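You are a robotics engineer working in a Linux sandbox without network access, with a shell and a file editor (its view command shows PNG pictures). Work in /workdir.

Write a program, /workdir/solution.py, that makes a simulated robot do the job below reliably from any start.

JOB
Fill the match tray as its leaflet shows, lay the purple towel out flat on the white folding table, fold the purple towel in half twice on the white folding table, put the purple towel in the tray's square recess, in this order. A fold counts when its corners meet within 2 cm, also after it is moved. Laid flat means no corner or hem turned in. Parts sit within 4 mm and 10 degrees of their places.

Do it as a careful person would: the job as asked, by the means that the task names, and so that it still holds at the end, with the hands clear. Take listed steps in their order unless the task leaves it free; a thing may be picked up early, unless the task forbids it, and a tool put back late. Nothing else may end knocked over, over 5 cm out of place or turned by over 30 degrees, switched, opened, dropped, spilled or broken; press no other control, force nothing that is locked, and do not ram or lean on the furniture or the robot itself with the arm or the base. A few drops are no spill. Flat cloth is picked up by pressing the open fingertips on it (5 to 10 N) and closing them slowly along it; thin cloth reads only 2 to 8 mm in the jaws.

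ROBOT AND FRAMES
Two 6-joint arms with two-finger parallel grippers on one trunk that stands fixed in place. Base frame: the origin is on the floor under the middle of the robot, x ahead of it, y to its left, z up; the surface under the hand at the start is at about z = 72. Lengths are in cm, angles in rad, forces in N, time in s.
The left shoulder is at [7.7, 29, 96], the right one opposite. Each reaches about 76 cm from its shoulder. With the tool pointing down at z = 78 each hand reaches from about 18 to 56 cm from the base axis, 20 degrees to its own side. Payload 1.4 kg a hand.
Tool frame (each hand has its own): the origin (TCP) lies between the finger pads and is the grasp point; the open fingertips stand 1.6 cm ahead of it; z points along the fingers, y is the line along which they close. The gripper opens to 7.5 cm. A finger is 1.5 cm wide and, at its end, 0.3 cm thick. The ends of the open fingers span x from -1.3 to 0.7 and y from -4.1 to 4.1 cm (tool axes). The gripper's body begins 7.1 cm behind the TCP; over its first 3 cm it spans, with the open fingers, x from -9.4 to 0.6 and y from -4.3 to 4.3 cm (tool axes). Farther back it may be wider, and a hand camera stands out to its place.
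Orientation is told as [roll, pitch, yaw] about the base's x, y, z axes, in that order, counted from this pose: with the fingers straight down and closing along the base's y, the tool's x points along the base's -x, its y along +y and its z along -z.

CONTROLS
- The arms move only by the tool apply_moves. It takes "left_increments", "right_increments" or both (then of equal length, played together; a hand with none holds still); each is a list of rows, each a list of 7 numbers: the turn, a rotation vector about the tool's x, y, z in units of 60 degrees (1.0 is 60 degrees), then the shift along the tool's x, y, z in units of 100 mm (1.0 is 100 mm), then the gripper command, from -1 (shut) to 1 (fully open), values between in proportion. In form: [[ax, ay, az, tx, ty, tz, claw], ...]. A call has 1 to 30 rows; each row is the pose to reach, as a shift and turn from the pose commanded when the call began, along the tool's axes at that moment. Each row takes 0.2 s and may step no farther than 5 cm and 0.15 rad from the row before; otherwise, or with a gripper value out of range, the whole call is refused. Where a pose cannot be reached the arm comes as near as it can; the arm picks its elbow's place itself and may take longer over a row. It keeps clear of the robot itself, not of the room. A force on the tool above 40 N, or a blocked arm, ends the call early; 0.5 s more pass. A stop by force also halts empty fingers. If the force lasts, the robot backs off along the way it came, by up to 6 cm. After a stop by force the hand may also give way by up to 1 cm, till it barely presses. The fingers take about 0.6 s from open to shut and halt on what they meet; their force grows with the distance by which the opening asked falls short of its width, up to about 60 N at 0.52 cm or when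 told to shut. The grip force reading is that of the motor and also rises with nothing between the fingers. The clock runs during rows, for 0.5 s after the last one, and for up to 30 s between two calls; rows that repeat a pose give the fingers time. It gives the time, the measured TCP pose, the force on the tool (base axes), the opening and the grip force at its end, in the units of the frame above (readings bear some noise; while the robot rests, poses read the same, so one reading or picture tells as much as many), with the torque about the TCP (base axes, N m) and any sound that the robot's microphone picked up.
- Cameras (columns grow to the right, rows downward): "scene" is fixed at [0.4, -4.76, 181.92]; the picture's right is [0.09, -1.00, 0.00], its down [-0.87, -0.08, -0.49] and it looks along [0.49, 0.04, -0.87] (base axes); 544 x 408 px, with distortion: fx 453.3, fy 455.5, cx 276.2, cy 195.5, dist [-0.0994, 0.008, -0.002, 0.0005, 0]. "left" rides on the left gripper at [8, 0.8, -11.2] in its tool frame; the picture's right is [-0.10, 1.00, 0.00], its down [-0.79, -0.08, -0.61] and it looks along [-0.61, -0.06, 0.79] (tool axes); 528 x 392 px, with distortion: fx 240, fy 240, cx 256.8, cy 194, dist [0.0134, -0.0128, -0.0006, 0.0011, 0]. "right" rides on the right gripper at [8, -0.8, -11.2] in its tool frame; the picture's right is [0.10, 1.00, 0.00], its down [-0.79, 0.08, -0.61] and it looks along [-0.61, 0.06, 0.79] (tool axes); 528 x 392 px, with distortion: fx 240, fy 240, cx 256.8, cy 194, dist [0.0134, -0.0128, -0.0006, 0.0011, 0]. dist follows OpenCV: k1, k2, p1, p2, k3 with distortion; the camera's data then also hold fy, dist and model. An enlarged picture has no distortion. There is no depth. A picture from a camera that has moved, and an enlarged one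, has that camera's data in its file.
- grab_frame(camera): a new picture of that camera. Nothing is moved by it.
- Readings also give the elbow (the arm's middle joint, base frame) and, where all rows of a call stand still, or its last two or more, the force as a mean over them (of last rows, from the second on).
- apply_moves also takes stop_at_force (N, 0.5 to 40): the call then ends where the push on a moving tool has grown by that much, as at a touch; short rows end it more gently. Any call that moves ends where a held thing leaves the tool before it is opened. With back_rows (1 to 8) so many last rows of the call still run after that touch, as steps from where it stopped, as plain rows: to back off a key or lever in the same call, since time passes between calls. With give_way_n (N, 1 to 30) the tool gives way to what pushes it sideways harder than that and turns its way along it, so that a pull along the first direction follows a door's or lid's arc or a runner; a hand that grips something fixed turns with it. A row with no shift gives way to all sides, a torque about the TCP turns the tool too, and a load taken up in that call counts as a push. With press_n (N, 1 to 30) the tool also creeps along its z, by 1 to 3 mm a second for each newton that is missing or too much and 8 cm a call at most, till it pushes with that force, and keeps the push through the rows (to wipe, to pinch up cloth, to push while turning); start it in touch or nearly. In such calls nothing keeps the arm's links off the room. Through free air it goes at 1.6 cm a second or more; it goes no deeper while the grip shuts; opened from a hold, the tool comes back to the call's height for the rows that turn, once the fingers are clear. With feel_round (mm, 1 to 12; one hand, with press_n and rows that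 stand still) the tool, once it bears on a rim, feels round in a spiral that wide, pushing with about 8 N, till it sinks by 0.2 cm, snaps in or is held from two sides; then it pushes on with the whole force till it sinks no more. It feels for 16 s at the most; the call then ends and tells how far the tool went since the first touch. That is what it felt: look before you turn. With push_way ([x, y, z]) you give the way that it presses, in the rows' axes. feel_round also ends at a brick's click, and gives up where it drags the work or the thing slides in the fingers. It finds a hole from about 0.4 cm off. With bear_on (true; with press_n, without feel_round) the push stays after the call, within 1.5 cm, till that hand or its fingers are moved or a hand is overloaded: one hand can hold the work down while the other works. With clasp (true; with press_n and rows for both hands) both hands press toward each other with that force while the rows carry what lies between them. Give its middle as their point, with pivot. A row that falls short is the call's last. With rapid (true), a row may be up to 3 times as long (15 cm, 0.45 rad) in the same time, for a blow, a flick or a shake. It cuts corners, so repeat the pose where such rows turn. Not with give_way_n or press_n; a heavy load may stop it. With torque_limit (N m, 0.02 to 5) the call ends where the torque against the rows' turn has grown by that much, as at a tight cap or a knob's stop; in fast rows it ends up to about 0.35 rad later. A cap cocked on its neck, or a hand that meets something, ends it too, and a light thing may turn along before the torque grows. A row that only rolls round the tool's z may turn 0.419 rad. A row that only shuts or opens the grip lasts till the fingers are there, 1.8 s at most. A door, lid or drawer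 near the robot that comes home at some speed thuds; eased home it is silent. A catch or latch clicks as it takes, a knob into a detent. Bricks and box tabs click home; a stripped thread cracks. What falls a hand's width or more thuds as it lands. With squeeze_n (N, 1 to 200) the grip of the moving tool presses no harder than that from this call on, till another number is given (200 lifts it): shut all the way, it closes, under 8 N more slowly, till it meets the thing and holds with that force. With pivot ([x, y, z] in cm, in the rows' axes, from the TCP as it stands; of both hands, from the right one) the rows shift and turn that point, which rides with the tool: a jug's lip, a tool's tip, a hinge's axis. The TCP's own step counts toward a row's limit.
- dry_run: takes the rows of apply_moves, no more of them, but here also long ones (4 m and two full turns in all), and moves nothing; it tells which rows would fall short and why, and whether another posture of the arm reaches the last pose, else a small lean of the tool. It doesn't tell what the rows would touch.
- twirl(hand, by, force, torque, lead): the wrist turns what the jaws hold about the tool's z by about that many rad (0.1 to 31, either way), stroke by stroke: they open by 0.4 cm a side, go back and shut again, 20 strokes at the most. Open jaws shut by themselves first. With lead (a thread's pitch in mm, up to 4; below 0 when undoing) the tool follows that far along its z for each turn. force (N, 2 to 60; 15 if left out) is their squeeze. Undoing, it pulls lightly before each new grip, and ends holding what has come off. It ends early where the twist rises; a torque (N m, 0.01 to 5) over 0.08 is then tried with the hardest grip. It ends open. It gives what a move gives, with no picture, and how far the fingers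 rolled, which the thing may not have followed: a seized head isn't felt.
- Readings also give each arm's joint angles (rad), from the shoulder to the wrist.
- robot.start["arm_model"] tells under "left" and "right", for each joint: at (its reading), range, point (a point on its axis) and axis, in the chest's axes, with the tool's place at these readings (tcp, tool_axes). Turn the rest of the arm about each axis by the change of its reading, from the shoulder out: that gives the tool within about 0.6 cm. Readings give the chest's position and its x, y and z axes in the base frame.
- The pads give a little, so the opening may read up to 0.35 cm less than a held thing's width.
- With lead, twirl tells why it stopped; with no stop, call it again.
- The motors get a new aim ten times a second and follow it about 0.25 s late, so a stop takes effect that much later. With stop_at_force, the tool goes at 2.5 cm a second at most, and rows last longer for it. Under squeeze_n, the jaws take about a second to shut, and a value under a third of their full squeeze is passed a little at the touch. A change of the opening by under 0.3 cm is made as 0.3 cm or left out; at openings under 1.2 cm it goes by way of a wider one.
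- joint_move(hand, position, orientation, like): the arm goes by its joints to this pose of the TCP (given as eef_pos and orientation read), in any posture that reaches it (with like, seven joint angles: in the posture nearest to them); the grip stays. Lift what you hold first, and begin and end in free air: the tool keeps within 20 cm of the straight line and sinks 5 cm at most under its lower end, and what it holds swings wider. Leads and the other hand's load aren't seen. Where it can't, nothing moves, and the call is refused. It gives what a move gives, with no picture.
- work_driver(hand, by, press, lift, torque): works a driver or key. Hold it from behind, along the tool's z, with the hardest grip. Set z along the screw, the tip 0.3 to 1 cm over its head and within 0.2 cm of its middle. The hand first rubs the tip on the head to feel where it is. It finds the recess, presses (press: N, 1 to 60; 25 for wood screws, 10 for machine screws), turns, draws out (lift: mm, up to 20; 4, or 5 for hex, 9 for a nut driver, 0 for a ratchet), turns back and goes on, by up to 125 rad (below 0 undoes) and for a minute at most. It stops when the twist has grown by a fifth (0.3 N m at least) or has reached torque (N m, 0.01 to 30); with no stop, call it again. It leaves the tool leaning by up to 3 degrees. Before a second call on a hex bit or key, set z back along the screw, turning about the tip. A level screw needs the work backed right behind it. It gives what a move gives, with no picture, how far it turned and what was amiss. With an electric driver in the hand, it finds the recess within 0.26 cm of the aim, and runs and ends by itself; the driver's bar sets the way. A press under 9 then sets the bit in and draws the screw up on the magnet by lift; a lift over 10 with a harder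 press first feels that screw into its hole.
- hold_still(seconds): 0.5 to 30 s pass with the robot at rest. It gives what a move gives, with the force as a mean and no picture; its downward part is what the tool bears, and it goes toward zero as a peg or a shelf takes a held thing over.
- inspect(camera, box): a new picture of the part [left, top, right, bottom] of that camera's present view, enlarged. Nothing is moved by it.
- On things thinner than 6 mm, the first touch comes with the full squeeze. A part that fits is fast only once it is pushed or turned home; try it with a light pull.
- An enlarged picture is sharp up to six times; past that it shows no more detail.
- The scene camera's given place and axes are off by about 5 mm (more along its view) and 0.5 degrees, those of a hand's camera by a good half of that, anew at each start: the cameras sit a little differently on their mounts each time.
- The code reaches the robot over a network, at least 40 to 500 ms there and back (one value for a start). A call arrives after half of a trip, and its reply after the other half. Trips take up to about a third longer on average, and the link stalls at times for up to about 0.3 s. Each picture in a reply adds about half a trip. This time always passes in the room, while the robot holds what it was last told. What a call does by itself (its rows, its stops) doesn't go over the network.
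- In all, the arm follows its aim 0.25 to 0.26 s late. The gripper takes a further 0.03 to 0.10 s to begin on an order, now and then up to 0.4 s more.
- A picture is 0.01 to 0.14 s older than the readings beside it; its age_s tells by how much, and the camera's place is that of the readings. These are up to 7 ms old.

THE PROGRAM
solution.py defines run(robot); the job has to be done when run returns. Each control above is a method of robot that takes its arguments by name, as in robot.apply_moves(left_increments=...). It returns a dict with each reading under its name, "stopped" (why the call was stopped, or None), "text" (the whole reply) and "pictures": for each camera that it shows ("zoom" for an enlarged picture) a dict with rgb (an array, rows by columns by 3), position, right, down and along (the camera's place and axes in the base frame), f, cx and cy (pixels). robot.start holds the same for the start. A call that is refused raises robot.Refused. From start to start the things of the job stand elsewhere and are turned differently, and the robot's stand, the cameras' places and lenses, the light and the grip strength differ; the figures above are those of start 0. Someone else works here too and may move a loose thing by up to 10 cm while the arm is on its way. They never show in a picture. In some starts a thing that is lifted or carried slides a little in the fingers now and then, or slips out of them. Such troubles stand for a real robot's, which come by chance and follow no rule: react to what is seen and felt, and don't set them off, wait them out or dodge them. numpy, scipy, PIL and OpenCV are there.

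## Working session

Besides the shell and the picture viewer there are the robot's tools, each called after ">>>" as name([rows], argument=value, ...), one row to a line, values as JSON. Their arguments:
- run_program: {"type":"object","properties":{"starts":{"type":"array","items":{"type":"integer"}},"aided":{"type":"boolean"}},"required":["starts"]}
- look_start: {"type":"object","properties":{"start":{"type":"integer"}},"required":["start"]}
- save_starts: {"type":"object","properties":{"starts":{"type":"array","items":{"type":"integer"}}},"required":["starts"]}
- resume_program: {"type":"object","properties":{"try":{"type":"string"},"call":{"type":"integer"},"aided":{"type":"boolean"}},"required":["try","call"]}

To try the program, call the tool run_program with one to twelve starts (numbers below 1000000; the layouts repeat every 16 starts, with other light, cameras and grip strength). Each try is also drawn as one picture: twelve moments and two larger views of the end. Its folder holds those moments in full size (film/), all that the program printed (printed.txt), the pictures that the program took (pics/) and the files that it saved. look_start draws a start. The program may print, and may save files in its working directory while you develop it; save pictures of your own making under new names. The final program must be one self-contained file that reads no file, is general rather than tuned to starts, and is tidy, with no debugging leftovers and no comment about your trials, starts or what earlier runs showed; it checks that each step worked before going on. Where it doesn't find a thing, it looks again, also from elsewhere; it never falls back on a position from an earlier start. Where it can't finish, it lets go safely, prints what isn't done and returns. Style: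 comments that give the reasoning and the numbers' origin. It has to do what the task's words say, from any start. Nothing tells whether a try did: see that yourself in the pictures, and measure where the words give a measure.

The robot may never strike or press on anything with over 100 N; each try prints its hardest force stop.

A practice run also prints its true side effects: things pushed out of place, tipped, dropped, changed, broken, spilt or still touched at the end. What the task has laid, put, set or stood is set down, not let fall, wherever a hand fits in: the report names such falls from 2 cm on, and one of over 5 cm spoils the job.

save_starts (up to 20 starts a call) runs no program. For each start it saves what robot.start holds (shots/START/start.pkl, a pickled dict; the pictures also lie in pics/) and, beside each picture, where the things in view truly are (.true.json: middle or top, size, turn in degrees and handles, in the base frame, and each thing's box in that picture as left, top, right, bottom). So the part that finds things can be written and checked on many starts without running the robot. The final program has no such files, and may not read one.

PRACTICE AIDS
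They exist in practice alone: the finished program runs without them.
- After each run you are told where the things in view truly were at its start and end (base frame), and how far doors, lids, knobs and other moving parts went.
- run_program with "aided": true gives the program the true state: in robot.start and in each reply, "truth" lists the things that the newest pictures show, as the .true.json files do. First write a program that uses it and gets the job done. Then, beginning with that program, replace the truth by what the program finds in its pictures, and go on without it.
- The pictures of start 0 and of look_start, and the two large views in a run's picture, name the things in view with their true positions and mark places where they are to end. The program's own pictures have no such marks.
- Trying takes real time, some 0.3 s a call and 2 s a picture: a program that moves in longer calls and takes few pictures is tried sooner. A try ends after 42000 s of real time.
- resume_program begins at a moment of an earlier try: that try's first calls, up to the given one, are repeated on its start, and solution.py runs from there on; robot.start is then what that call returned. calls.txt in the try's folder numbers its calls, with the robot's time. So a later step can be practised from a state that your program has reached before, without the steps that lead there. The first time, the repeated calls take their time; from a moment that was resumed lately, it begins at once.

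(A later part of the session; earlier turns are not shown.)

```bash
cd /workdir; cat src/50_fill.py
```

```text
# ------------------------------------------------------------------------------------- what stands on the table

# The robot's own shelf, measured in side views, and the 7 mm that the robot keeps from it.
SHELF = np.array([[-9.0, -46.0, 80.8], [16.7, 46.0, 88.9]])
LEAFLET = 28.0      # the leaflet's foot lies this far along the tray from its middle, and it leans away from there


@functools.cache
def gripper_points(arm, opening):
    """Points all over the outside of the fingers, the gripper's body, the wrist and the camera, in the tool's axes."""
    points = []
    for z in np.arange(TIP, FINGER[-1, 0], -0.75):
        low, high, thick = (np.interp(-z, -FINGER[:, 0], FINGER[:, i]) for i in (1, 2, 3))
        points += [(x, sign * (opening / 2 + y), z) for x in np.linspace(low, high, 2 + int((high - low) / 1.5))
                   for y in (0, thick) for sign in (-1, 1)]
    points += itertools.product(np.linspace(-9.4, 0.7, 5), np.linspace(-5, 5, 5), (-6.5, -9.0))
    points += [(-4.4 + 3.6 * d[0], 3.6 * d[1], z) for d in ring(np.zeros(3), 1, 8)[0] for z in (-12, -16, -20)]
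    points += [(x, 0, -11.8) for x in (1, 3, 5)]
    points += itertools.product((7.2, 10.4), np.sign(arm.eye[1]) * 0.8 + np.array([-1.6, 1.6]), (-10.5, -13.7))
    return np.array(points)


def outside_box(points, low, high):
    return np.linalg.norm(np.maximum(np.maximum(low - points, points - high), 0), axis=-1)


class Table:
    """The tray, the parts and the towel, as last seen."""

    def __init__(self, rig, tray):
        self.rig, self.tray, self.first_tray = rig, tray, tray
        self.parts = [Part(name) for name in KINDS]
        self.towel = np.zeros((0, 2))
        self.chart = self.room = None

    def holds(self, place):
        """Whether a place is in front of the robot and of the leaflet, not far from the tray and within reach."""
        u, v, _ = self.first_tray.local(place)
        return (place[0] > 12 and u < LEAFLET and abs(v) < 62
                and min(norm((place - shoulder)[:2]) for shoulder in SHOULDER.values()) < 72)

    def covered(self, view, parts, margin=0.25):
        """Where the robot or one of these parts covers a picture."""
        mask = view.hidden.copy()
        for part in parts:
            if part.centre is not None:
                mask |= hull_mask(view, part.contour(view, part.centre, part.axes), margin)
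        return mask

    def note(self, view):
        """Takes in where a picture shows the parts that are not in the tray yet."""
        corners = self.tray.corners()
        tray = hull_mask(view, np.r_[corners, corners - 1.8 * UP], 0.7)
        for part in sorted(self.parts, key=lambda part: not (part.ball and part.colour)):
            if part.seated:
                continue
            # A sliver of a ball has the colour of the pick or the shaper; wood and felt have those of three parts.
            others = [other for other in self.parts if other is not part and (other.seated or other.ball and other.colour)]
            blocked = self.covered(view, others, 0.5)
            if part.name in ('green chalk', 'timer', 'shaper'):
                blocked |= tray
            for likeness, centre, yaw in sorted(part.sightings(view, blocked), key=lambda seen: -seen[0]):
                if likeness > 0.45 and self.holds(centre) and all(norm(centre - no) > 1.5 for no in part.refuted):
                    same = part.centre is not None and norm(centre - part.centre) < 3
                    if likeness > min(part.likeness - 0.1 * same, 0.7):
                        part.centre, part.axes, part.likeness = centre, rot([0, 0, yaw]), likeness
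                    break

    def overview(self):
        """Parks the arms and takes in the table from the scene camera, with the towel and the bare ground."""
        rig = self.rig
        area = np.array([self.tray.point(u, v, TABLE) for u in (-20, LEAFLET) for v in (10, 52)])
        rig.park(*rig.arms.values(), clear=area)
        whole = rig.look()
        self.chart, self.room = bare_table(whole)
        self.towel = self.chart.xy[::3, ::3][self.chart.draw(whole, purple(whole), TABLE + 1.5)[::3, ::3] > 0.5]
        self.note(rig.look(None, area, 2.0))
        return whole

    def search(self, wanted):
        """Looks from one place after another until all the wanted parts have been seen clearly."""
        def found():
            return all(part.likeness > 0.6 for part in wanted)

        whole = self.overview()
        if not found():
            self.note(whole)
        for u, v in (-9, 25), (10, 25), (-9, 43), (12, 43), (-5, 0), (10, 0), (0, 62):
            views = self.views_of(self.tray.point(u, v, TABLE))
            while not found() and (view := next(views, None)):
                self.note(view)

    @staticmethod
    def lookout(arm, target, distance):
        """The pose, as upright as the arm allows, from which a hand's camera shows a place; or None."""
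        poses = (vantage(arm, target, heading(target - SHOULDER[arm.side]) + turn * DEG, tilt * DEG, distance)
                 for turn in (0, 30, -30) for tilt in (0, 8, 15, 25, 35))
        return next(((p, R) for p, R in poses if arm.slack(p, R) > 0.1 and p[0] > 22 and p[2] > 84
                     and (p + R @ arm.eye)[2] > 94), None)

    def views_of(self, target, distance=34, margin=None):
        """Yields a picture of a place from each hand that can get one, the nearer arm first."""
        for arm in sorted(self.rig.arms.values(), key=lambda arm: norm(target - SHOULDER[arm.side])):
            pose = self.lookout(arm, target, distance)
            if pose:
                self.rig.go(arm, *pose, OPEN)
                yield self.rig.look(arm, margin and [target], margin)

    def clearance(self, points, skip=None, ground=True):
        """How near some points come to the parts (but skip), the shelf, the leaflet and, with ground, tray and table."""
        u, v, z = self.first_tray.local(points).T
        gaps = [outside_box(points, *SHELF), np.maximum(LEAFLET + 0.6 * (z - TABLE) - u, abs(v - 10) - 24)]
        if ground:
            half = np.array([*TRAY_HALF, 0])
            gaps += [z - TABLE - 0.3, outside_box(self.tray.local(points), -half, half + TRAY_TOP * UP)]
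        for part in self.parts:
            if part is not skip and part.centre is not None:
                own = (points - part.centre) @ part.axes
                if part.ball:
                    gaps.append(np.linalg.norm(own, axis=1) - BALL)
                else:
                    beside = np.hypot(own[:, 0], own[:, 1]) - part.half * (1.3 if part.square else 1)
                    gaps.append(np.hypot(np.maximum(beside, 0), np.maximum(abs(own[:, 2]) - part.height / 2, 0)))
        return min(gap.min() for gap in gaps)

    def measure_tray(self, view, carried=(), reaches=(0.6, 0.35, 0.2, 0.12)):
        """Fits the tray in a hand's picture, leaving out what the parts hide. Returns the fitted view, or None."""
        view = copy.copy(view)
        view.hidden = self.covered(view, [part for part in self.parts if part.seated] + list(carried), 0.35)
        fitted, quality = self.tray.fit(view, 0.006, 0.4, reaches)
        return fitted if quality > 0.55 else None

    def update_tray(self, arm, carried=()):
        """Finds the tray again from above, also if it has been moved; the parts in it go along."""
        for attempt in range(3):
            view = self.rig.look(arm)
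            fitted = self.measure_tray(view, carried, (1.0, 0.6, 0.35, 0.2))
            tray = self.tray.as_seen(view, fitted) if fitted else Tray.spot(self.rig.look() if attempt else view, self.tray)
            if tray:
                self.tray = tray
                for part in self.parts:
                    if part.seated:
                        part.centre, part.axes = part.seat(tray), tray.axes
            if fitted:
                return
        raise Trouble('the tray could not be found again')


# ---------------------------------------------------------------------------------------------- filling the tray

TILTS = (-38, -30, -20, -10, 0, 8, 15, 22, 28, 34)    # degrees
LEAN = 14 * DEG     # a part goes into its pocket leaning so, which puts its low edge 4 to 8 mm ahead of the high one
SQUEEZE = 30.0      # N; some ten times a ball's weight, and gentle enough for the chalk's card box


def width_in(part, axes, R):
    """How wide a part is between the jaws."""
    return 2 * part.half * (abs(R[:, 1] @ axes[:, :2]).sum() if part.square else 1)


def jaws_for(part, axes, R):
    """The opening that takes a part in with 8 mm to spare on each side."""
    return min(OPEN, width_in(part, axes, R) + 1.6)


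def hand_for(part, centre, R):
    """Where the TCP must be to hold an upright part or a ball with its middle there."""
    if part.ball:
        return centre - R @ [-0.3, 0, 0.5]
    # The fingertips take the top 1.2 to 2.2 cm only, so that they stay above the tray when the part is down in it.
    depth = min(part.height - 2.05, 1.6)
    return centre + (part.height / 2 - depth) * UP - R @ [0, 0, 1.2]


def hover_for(part, R):
    """The step from a grasp up to where the hand waits and looks, with the fingertips 2 cm over the part."""
    return (6.5 if part.ball else 4.0) * way_up(R)


def best_lean(table, arm, part, seat, R, body):
    """The side toward which a held part can best lean as it enters its pocket, as (room, slack, direction).

    It leans along the jaws, where its place in the hand is least well known; chalk leans onto a corner.
    """
    options, foot = [], at(seat, TRAY_FLOOR)
    for turn in (45, -45, 135, -135) if part.square else (0, 180):
        low = toward(hand_yaw(R) + turn * DEG)
        lean, p = rot(LEAN * np.cross(UP, low)), hand_for(part, seat, R)
        options.append((table.clearance(at(seat, TRAY_TOP - 0.4) + (p + body @ R.T - foot) @ lean.T, part, False),
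                        arm.slack(at(seat, TRAY_TOP) + lean @ (p - foot), lean @ R), low))
    return max(options, key=lambda option: min(option[0], 1.1, 6 * option[1] - 0.1) + 0.3 * R[:, 2] @ option[2])


def attitudes(part, centre, axes, askew):
    """The hand's axes that could hold a part, as (extra cost, tilt, axes). With askew, chalk is taken by its edges too."""
    for turn, tilt in itertools.product(range(0, 360, 15), TILTS):
        R = attitude(heading(axes[:, 0]) + turn * DEG, tilt * DEG)
        if not part.square or turn % 90 == 0:
            yield 0.0, tilt, R
        elif askew:
            yield 1.5, tilt, R
        if part.ball and centre[0] < 26 and tilt in (-20, 0, 15, 28):
            for lean in 15, 27, 39:     # a ball near the shelf is also taken with the hand leaning out
                yield lean / 80, tilt, rot([0, lean * DEG, 0]) @ R


def stances(table, arm, part, centre, axes, seating=False, askew=False):
    """The ways in which an arm can hold a part at a place, as (cost, tilt, axes of the hand), the best first."""
    radial, result = heading(centre - SHOULDER[arm.side]), []
    for cost, tilt, R in attitudes(part, centre, axes, askew):
        p, hover = hand_for(part, centre, R), hover_for(part, R)
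        slack = min(arm.slack(p, R), arm.slack(p + hover, R))
        if slack < 0.04:
            continue
        shape = gripper_points(arm, round(jaws_for(part, axes, R) - 0.7 * seating, 1))
        body = p + shape @ R.T
        room = min(table.clearance(body, part, not seating), table.clearance(np.r_[body + hover / 2, body + hover], part))
        if seating and not part.ball:
            room, slack = map(min, (room, slack), best_lean(table, arm, part, centre, R, shape))
        if room < 0.25 or slack < 0.04:
            continue
        sight = np.linspace(centre, p + R @ arm.eye + (0 if seating else hover), 12)[2:]
        towel = np.linalg.norm(table.towel[:, None] - body[shape[:, 2] > 0, :2], axis=-1).min(initial=9)
        result.append((cost + 0.035 * abs(tilt - 10) + 0.08 * seating * max(0, tilt - 20) + 0.25 * abs(wrap(heading(-R[:, 0]) - radial))
                       + 4 * max(0, 0.3 - slack) + 2 * max(0, 1.1 - room) + 0.4 * max(0, 2.5 - towel)
                       + 0.6 * max(0, 1.3 - table.clearance(sight, part, False)), tilt, R))
    return sorted(result, key=lambda stance: stance[0])


def best_move(table, part, start, goal, seating):
    """The cheapest way to carry a part from start to goal, each (middle, axes).

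    An upright part must keep its lean in the jaws, so the hand needs the same tilt at both ends.
    Returns (cost, arm, axes of the hand at the start, axes of the hand at the goal), or None.
    """
    options = []
    for arm in table.rig.arms.values():
        puts = stances(table, arm, part, *goal, seating)
        takes = stances(table, arm, part, *start, askew=not seating) if puts else []
        for tilt in TILTS:
            take = next((stance for stance in takes if stance[1] == tilt), None)
            put = next((stance for stance in puts if part.ball or stance[1] == tilt), None)
            if take and put:
                options.append((take[0] + put[0], arm, take[2], put[2]))
    return min(options, key=lambda option: option[0], default=None)


def plan(table, part):
    """How to take a part to its seat, or else to a free place from which that can be done.

    Returns (cost, arm, axes of the hand at the start, axes of the hand at the goal, the free place or None), or None.
    """
    start, seat = (part.centre, part.axes), (part.seat(table.tray), table.tray.axes)
    direct = best_move(table, part, start, seat, True)
    options = [(*direct, None)] if direct else []
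    if direct and (direct[0] < 3.5 or part.ball):
        return options[0]
    places = [at(xy, TABLE + part.height / 2) for xy in table.chart.xy[::6, ::6][table.room[::6, ::6] > 3.5]]
    places = [place for place in places if table.holds(place) and place[0] > 27 and table.tray.local(place)[1] > 15
              and table.clearance(place[None], part, False) > 5]
    places.sort(key=lambda place: max(norm(place - seat[0]), norm(place - part.centre)) + place[0] / 2)
    for place in places[:24:4]:
        goal = place, rot([0, 0, heading(place - SHOULDER['right'])])
        first = best_move(table, part, start, goal, False)
        onward = first and best_move(table, part, goal, seat, True)
        if onward:
            options.append((first[0] + onward[0] + 1, *first[1:], place))
        if len(options) >= 3:
            break
    return min(options, key=lambda option: option[0], default=None)


def close_look(table, arm, part):
    """Measures a part twice from the hand that hovers over it. Returns whether it lies still, where it was expected."""
    def fit(view, guess):
        level = TABLE + part.height / 2
        centre, axes, quality = part.fit(view, at(guess, level), part.axes, [1, 1, 0.4 if part.ball else 0.25],
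                                         [0, 0, 0.3 * part.square], (0.9, 0.5, 0.25, 0.12))
        # A ball may lie 7 mm higher, on its rest. The others' height is better known than their size tells it.
        return centre if part.ball else view.on_plane(view.project(centre), level), axes, quality

    expected, part.likeness = part.centre, 0.0
    whole = table.rig.look(arm)
    table.note(whole)
    if norm((part.centre - expected)[:2]) > 1.8:
        return False
    first = fit(whole, part.centre)[0]
    centre, axes, quality = fit(table.rig.look(arm, [first], part.height / 2 + 2.0), first)
    if quality < (0.25 if part.likeness > 0.45 else 0.5):
        part.refuted.append(expected)
        part.centre, part.likeness = None, 0.0
        return False
    part.centre, part.axes, part.likeness = centre, axes, 0.9
    return norm((centre - first)[:2]) < 0.8


def take_part(table, arm, part, R):
    """Picks a part up. Returns its pose in the tool's axes, or None if it has to be looked for again."""
    rig, hover, opening, before = table.rig, hover_for(part, R), jaws_for(part, part.axes, R), part.axes
    if rig.go(arm, hand_for(part, part.centre, R) + hover, R, opening) or not close_look(table, arm, part):
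        return None
    if part.square:
        turn = wrap(heading(part.axes[:, 0]) - heading(before[:, 0]), math.pi / 2)
        if abs(turn) > 12 * DEG:
            return None
        R = rot([0, 0, turn]) @ R
    p = hand_for(part, part.centre, R)
    if rig.move({arm: arm.path((p + 0.7 * hover, R), (p, R), step=1.3, rows=2)}):
        return None
    rig.settle(arm, p, R)
    p, R, _ = arm.pose
    hold = (part.centre - p) @ R * [1, 0, 1], R.T @ part.axes
    rig.grip({arm: 0.0}, 2, squeeze_n=SQUEEZE)
    if not holding(arm, part) or rig.move({arm: arm.path((p + 0.4 * hover, R), step=1.0)}) or not holding(arm, part):
        let_go(rig, arm, opening, hover)
        return None
    return hold


def holding(arm, part):
    """Whether the jaws are as far apart as the part is wide; the pads give by up to 3.5 mm."""
    return 2 * part.half - 0.5 < arm.gap < 2 * part.half * (1.42 if part.square else 1) + 0.3


def let_go(rig, arm, opening, step):
    rig.grip({arm: opening})
    p, R, _ = arm.pose
    rig.move({arm: arm.path((p + step, R), step=1.6)})
    rig.renew(arm)


def upright(part, hold, R, axes):
    """The tool's axes, turned a little so that the held part stands upright and, if square, square to these axes."""
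    if part.ball:
        return R
    R = rot(np.cross(R @ hold[1][:, 2], UP)) @ R
    if part.square:
        R = rot([0, 0, wrap(heading(axes[:, 0]) - heading(R @ hold[1][:, 0]), math.pi / 2)]) @ R
    return R


def sight_seat(table, arm, part, hold):
    """Where a held part's pocket is, as this hand sees it in one enlarged picture: its mouth and its axes."""
    mouth = at(part.seat(table.tray), TRAY_TOP)
    p, R, _ = arm.pose
    part.centre, part.axes = p + R @ hold[0], R @ hold[1]
    view = table.rig.look(arm, [mouth, part.centre], 5.0)
    fitted = table.measure_tray(view, [part]) or view
    # The part too was placed by where its ray met a level plane, so an error in the hand's height cancels.
    return view.on_plane(fitted.project(mouth), TRAY_TOP), view.R @ fitted.R.T @ table.tray.axes


def seat_ball(table, arm, part, hold, R):
    """Lowers a ball into its hole, where it has 2 cm of room and centres itself. Returns whether it got there."""
    p = part.seat(table.tray) - R @ hold[0]
    return not table.rig.move({arm: arm.path((p + 2 * UP, R), step=2.0) + glide((p + 2 * UP, R, 0), (p, R, 0), 0.5)})


def seat_in_pocket(table, arm, part, hold, R, miss):
    """Puts a held part into its pocket; miss (cm) shifts the first touch. Returns whether it reached the floor.

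    A pocket is only 1 mm wider on each side, less than the joints' friction lets the arm aim. So the part leans, dips
    its low edge in well clear of the wall, is pushed against that wall, which lines it up, and is righted as it sinks.
    The pushes are 2 to 4 N: more than the joints' friction, less than what would slide the tray.
    """
    rig = table.rig
    mouth, axes = at(part.seat(table.tray), TRAY_TOP), table.tray.axes
    low = best_lean(table, arm, part, part.seat(table.tray), R, gripper_points(arm, arm.gap + 0.9))[2]
    aside, foot = np.cross(UP, low), hold[0] - part.height / 2 * hold[1][:, 2]
    start = (miss[0] - 0.65) * low + miss[1] * aside

    def pose(place, lean):
        """The tool's pose with the middle of the part's foot at that place."""
        leaning = rot(lean * aside) @ upright(part, hold, R, axes)
        return place - leaning @ foot, leaning

    def where():
        return arm.pose[0] + arm.pose[1] @ foot

    def push(step, lean, *forces):
        """Moves the foot on by a step, if nothing holds it, with these forces (toward the low side, aside, down)."""
        goal = pose(where() + step, lean)
        rig.move({arm: arm.path(*[arm.pushing(*goal, np.array([low, aside, -UP]).T @ force) for force in forces],
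                                step=0.6, rows=2)}, touching=True)
        return where()[2] - TRAY_TOP

    if rig.move({arm: arm.path(pose(mouth + start + 1.5 * UP, LEAN), step=1.6, rows=2)}):
        return False
    mouth, axes = sight_seat(table, arm, part, hold)
    rig.move({arm: arm.path(pose(mouth + start + 0.8 * UP, LEAN), pose(mouth + start + 0.1 * UP, LEAN), step=0.4, rows=2)},
             touching=True)
    touch = where()[2] - TRAY_TOP
    for _ in range(3):
        before, touch = touch, push(-0.1 * UP, LEAN, (0, 0, 1.5))
        if touch > before - 0.2:
            break
    push(0.5 * low, LEAN, (1.0, 0, 2.5), (2.5, 0, 2.5))
    if (where() - mouth) @ low < 0:     # friction has held it short of the wall
        push(0.3 * low, LEAN, (3.5, 0, 1.5))
    push(0.2 * low, LEAN, (2.5, 2, 2.5), (2.5, -2, 2.5), (2.5, 0, 2.5))
    if norm((where() - mouth)[:2]) > 1.1:
        return False
    height = push(-0.3 * UP, 0.0, (1.5, 0, 3))
    for _ in range(3):
        before = height
        if height > TRAY_FLOOR - TRAY_TOP + 0.15:
            height = push(-0.2 * UP, 0.0, (0, 2, 3.5), (-2, 0, 3.5), (0, -2, 3.5), (2, 0, 3.5), (0, 0, 4))
        if height > before - 0.15:
            break
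    # The floor is 1.4 cm under the rim. A part that has slid in the jaws still shows that drop after its first touch.
    seated = height < -0.8 or height < touch - 1.05
    if seated:
        push(0 * UP, 0.0, (0, 0, 1))
    return seated


def check_seated(table, view, part):
    """Whether a picture shows a part in its seat. A pocket leaves no choice of place, so it only has to be still there."""
    part.centre, part.axes = part.seat(table.tray), table.tray.axes
    fitted = table.measure_tray(view, [part]) or view
    if part.ball:
        fitted.hidden = view.hidden
        centre, _, quality = part.fit(fitted, part.centre, part.axes, [0.5, 0.5, 0.05], [0, 0, 0], (0.5, 0.3, 0.15))
        part.seated = quality > 0.35 and norm((centre - part.centre)[:2]) < 0.6
    else:
        top = ring(at(part.centre, TRAY_FLOOR + part.height), 0.7 * part.half, 12)[0]
        part.seated = sample(part.tint(view), fitted.project(top)).mean() > 0.5
    return part.seated


def set_down(table, arm, part, hold, centre, R):
    """Stands a held part on the table."""
    rig = table.rig
    R = upright(part, hold, R, R @ hold[1])
    p = centre - R @ hold[0]
    rig.go(arm, p + 2 * UP, R)
    rig.move({arm: arm.path((p - 0.1 * UP, R), step=0.5)}, touching=True)
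    part.centre, part.axes = arm.pose[0] + arm.pose[1] @ hold[0], rot([0, 0, heading(R @ hold[1][:, 0])])
    let_go(rig, arm, min(OPEN, arm.gap + 1.4), hover_for(part, R))


def fetch(table, part):
    """One attempt to bring a part nearer to its seat. Returns False if there is none to make."""
    for _ in range(2):
        if part.centre is None:
            table.search([part])
        if part.centre is None:
            part.refuted.clear()
    move = part.centre is not None and plan(table, part)
    if move:
        carry_part(table, part, *move[1:])
    return bool(move)


def carry_part(table, part, arm, R_take, R_put, place):
    """Picks a part up and seats it or, given a place, stands it there. One that won't go in is put back."""
    rig = table.rig
    hold = take_part(table, arm, part, R_take)
    if hold is None:
        return
    if place is not None:
        set_down(table, arm, part, hold, place, R_put)
        return
    origin = part.centre
    try:
        for miss in (0, 0), (-0.5, 0.25), (0.45, -0.25), (0, 0):
            rig.go(arm, at(hand_for(part, part.seat(table.tray), R_put), 85.0), R_put)
            if not holding(arm, part):
                break
            p, R, _ = arm.pose
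            part.centre, part.axes = p + R @ hold[0], R @ hold[1]
            table.update_tray(arm, [part])
            if seat_ball(table, arm, part, hold, R_put) if part.ball else seat_in_pocket(table, arm, part, hold, R_put, miss):
                let_go(rig, arm, min(OPEN, arm.gap + 1.0), 1.2 * hover_for(part, R_put))
                seat = part.seat(table.tray)
                views = itertools.chain([rig.look(arm, [seat], 6.0)], table.views_of(seat, 30, 12))
                any(check_seated(table, view, part) for view in views)
                break
    finally:
        if arm.opening == 0 and holding(arm, part):
            set_down(table, arm, part, hold, origin, R_take)
        elif not part.seated:
            part.centre, part.likeness = None, 0.0


def fill_tray(table):
    """Goes through the leaflet's steps. Within a step, a part that its neighbour shuts in waits for that neighbour."""
    table.search(table.parts)
    for step in table.parts[:3], table.parts[3:5], table.parts[5:]:
        for _ in range(5 * len(step)):
            if not any(fetch(table, part) for part in step if not part.seated):
                break
        for part in step:
            if not part.seated:
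                raise Trouble(f'the {part.name} is not in its place')
```

```bash
cd /workdir; cat tmp/mock.py
```

```text
# kinematic dry run of the cloth stages on every layout: mock.py "[starts]" [noise]
exec(open('/workdir/tmp/lib.py').read())
class M: stage='';worst={}
def gap2(poses):
    clouds=[]
    for arm,(p,R) in poses.items():
        j=arm.skeleton(arm.joints(p,R)[0])[0];clouds.append(np.r_[np.linspace(j[1],j[2],6),j[3:4],p+gripper_points(arm,3.0)@R.T])
    r=np.where(np.arange(len(clouds[0]))<7,5.0,0.0);return (cdist(*clouds)-r-r[:,None]).min()
def play(self,tracks,touching,options):
    n=len(next(iter(tracks.values())))
    for i in range(n):
        poses={a:a.pose[:2] for a in self.arms.values()};w=M.worst.setdefault(M.stage,[9,9,9])
        for arm,t in tracks.items():
            q,st=solve(arm.side,*t[i][:2]);p,R=arm.pose_at(q);w[0]=min(w[0],(q-LIMITS[:,0]).min(),(LIMITS[:,1]-q).min())
            w[1]=min(w[1],M.table.clearance(p+gripper_points(arm,3.0)@R.T,None,False));poses[arm]=p,R
        if norm(np.subtract(*[x[0] for x in poses.values()]))<45: w[2]=min(w[2],gap2(poses))
    for arm,t in tracks.items():
        arm.command,arm.opening=t[-1][:2],t[-1][2];arm.read=solve(arm.side,*arm.command)[0];arm.gap=max(.4,arm.opening)
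Rig.play=play;Rig.renew=lambda s,a:None;Rig.look=lambda s,*a,**k:s.scene;Arm.pushing=lambda s,p,R,f:(p,R)
def bare_table(*v,**k):
    chart=Chart((10,-70),(75,80),.5);P=np.dstack([chart.xy,chart.xy[...,0]*0+72]).reshape(-1,3);u,w,_=M.table.tray.local(P).T
    k=M.T['black ball rest'];L=(P-k['centre'])@rot([0,0,k['yaw']*DEG])
    bare=(u>-20)&(u<27)&(w>11)&(w<75)&~((abs(L[:,0])<3.5)&(abs(L[:,1])<12))&(P[:,0]>19)
    return chart,cv2.distanceTransform(np.pad(bare.reshape(chart.xy.shape[:2]),1).astype('u1'),cv2.DIST_L2,5)[1:-1,1:-1]*.5
Grasp.found_by=lambda s,*a:s
Table.update_tray=lambda *a:None
def att(R): return round(hand_yaw(R)/DEG),round(math.asin(-R[2,0])/DEG)
_p=pinch;_r=release
def pinch(rig,g,ax): M.info.append(M.stage+' '+str([att(R) for R in ax.values()]).replace(' ',''));return _p(rig,g,ax)
def release(rig,g,ax): M.info.append('>'+str([att(R) for R in ax.values()]).replace(' ',''));return _r(rig,g,ax)
def setup(s):
    rig=rig_of(s);M.T=T=truth(s);t=T['wooden match tray'];tray=Tray(*t['centre'][:2],(t['yaw']+90)*DEG)
    M.table=table=Table(rig,tray);M.worst={};M.info=[]
    for a in rig.arms.values(): a.band*=0
    for p in table.parts: p.centre,p.axes,p.seated=p.seat(tray),tray.axes,True
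    M.stage='site';return Towel(table)
if __name__=='__main__':
  rs=np.random.RandomState(1);noise=float(sys.argv[2]) if len(sys.argv)>2 else 0
  for s in eval(sys.argv[1]):
    t0=time.time();tw=setup(s);rig=tw.rig;S=tw.site;tray=tw.table.tray;out=[]
    if noise: S=Figure.upright(S.middle+np.r_[rs.randn(2)*noise,0],TOWEL/2,heading(S.ahead)+rs.randn()*3*DEG*noise)
    try:
        for i in 1,-1:
            M.stage='spread%d'%i;tw.middle=S.middle;tw.spread([(1,0,[S.hem(i,1),S.hem(i,-1)])]);rig.park(*tw.hands)
        M.stage='fold1';tw.folds=0;out.append(tw.fold(S))
        c=S.corners;mid={j:(c[1,j]+c[-1,j])/2 for j in(1,-1)};H=Figure(np.array([c[-1,-1],mid[-1],mid[1],c[-1,1]]))
        rig.park(*tw.hands);M.stage='fold2';tw.folds=1;out.append(tw.fold(H))
        Q=Figure(np.array([c[-1,1],mid[1],S.middle,(c[-1,-1]+c[-1,1])/2]));rig.park(*tw.hands);M.stage='stow';tw.stow(Q)
    except (Trouble,Mishap) as e: out.append(repr(e))
    print(s,'tray',tray.centre[:2],'site',S.middle[:2],round(heading(S.ahead)/DEG),out,'%.0fs'%(time.time()-t0),' '.join(M.info))
    print('      ',{k:np.round(w,2).tolist() for k,w in M.worst.items() if k!='site'})
```

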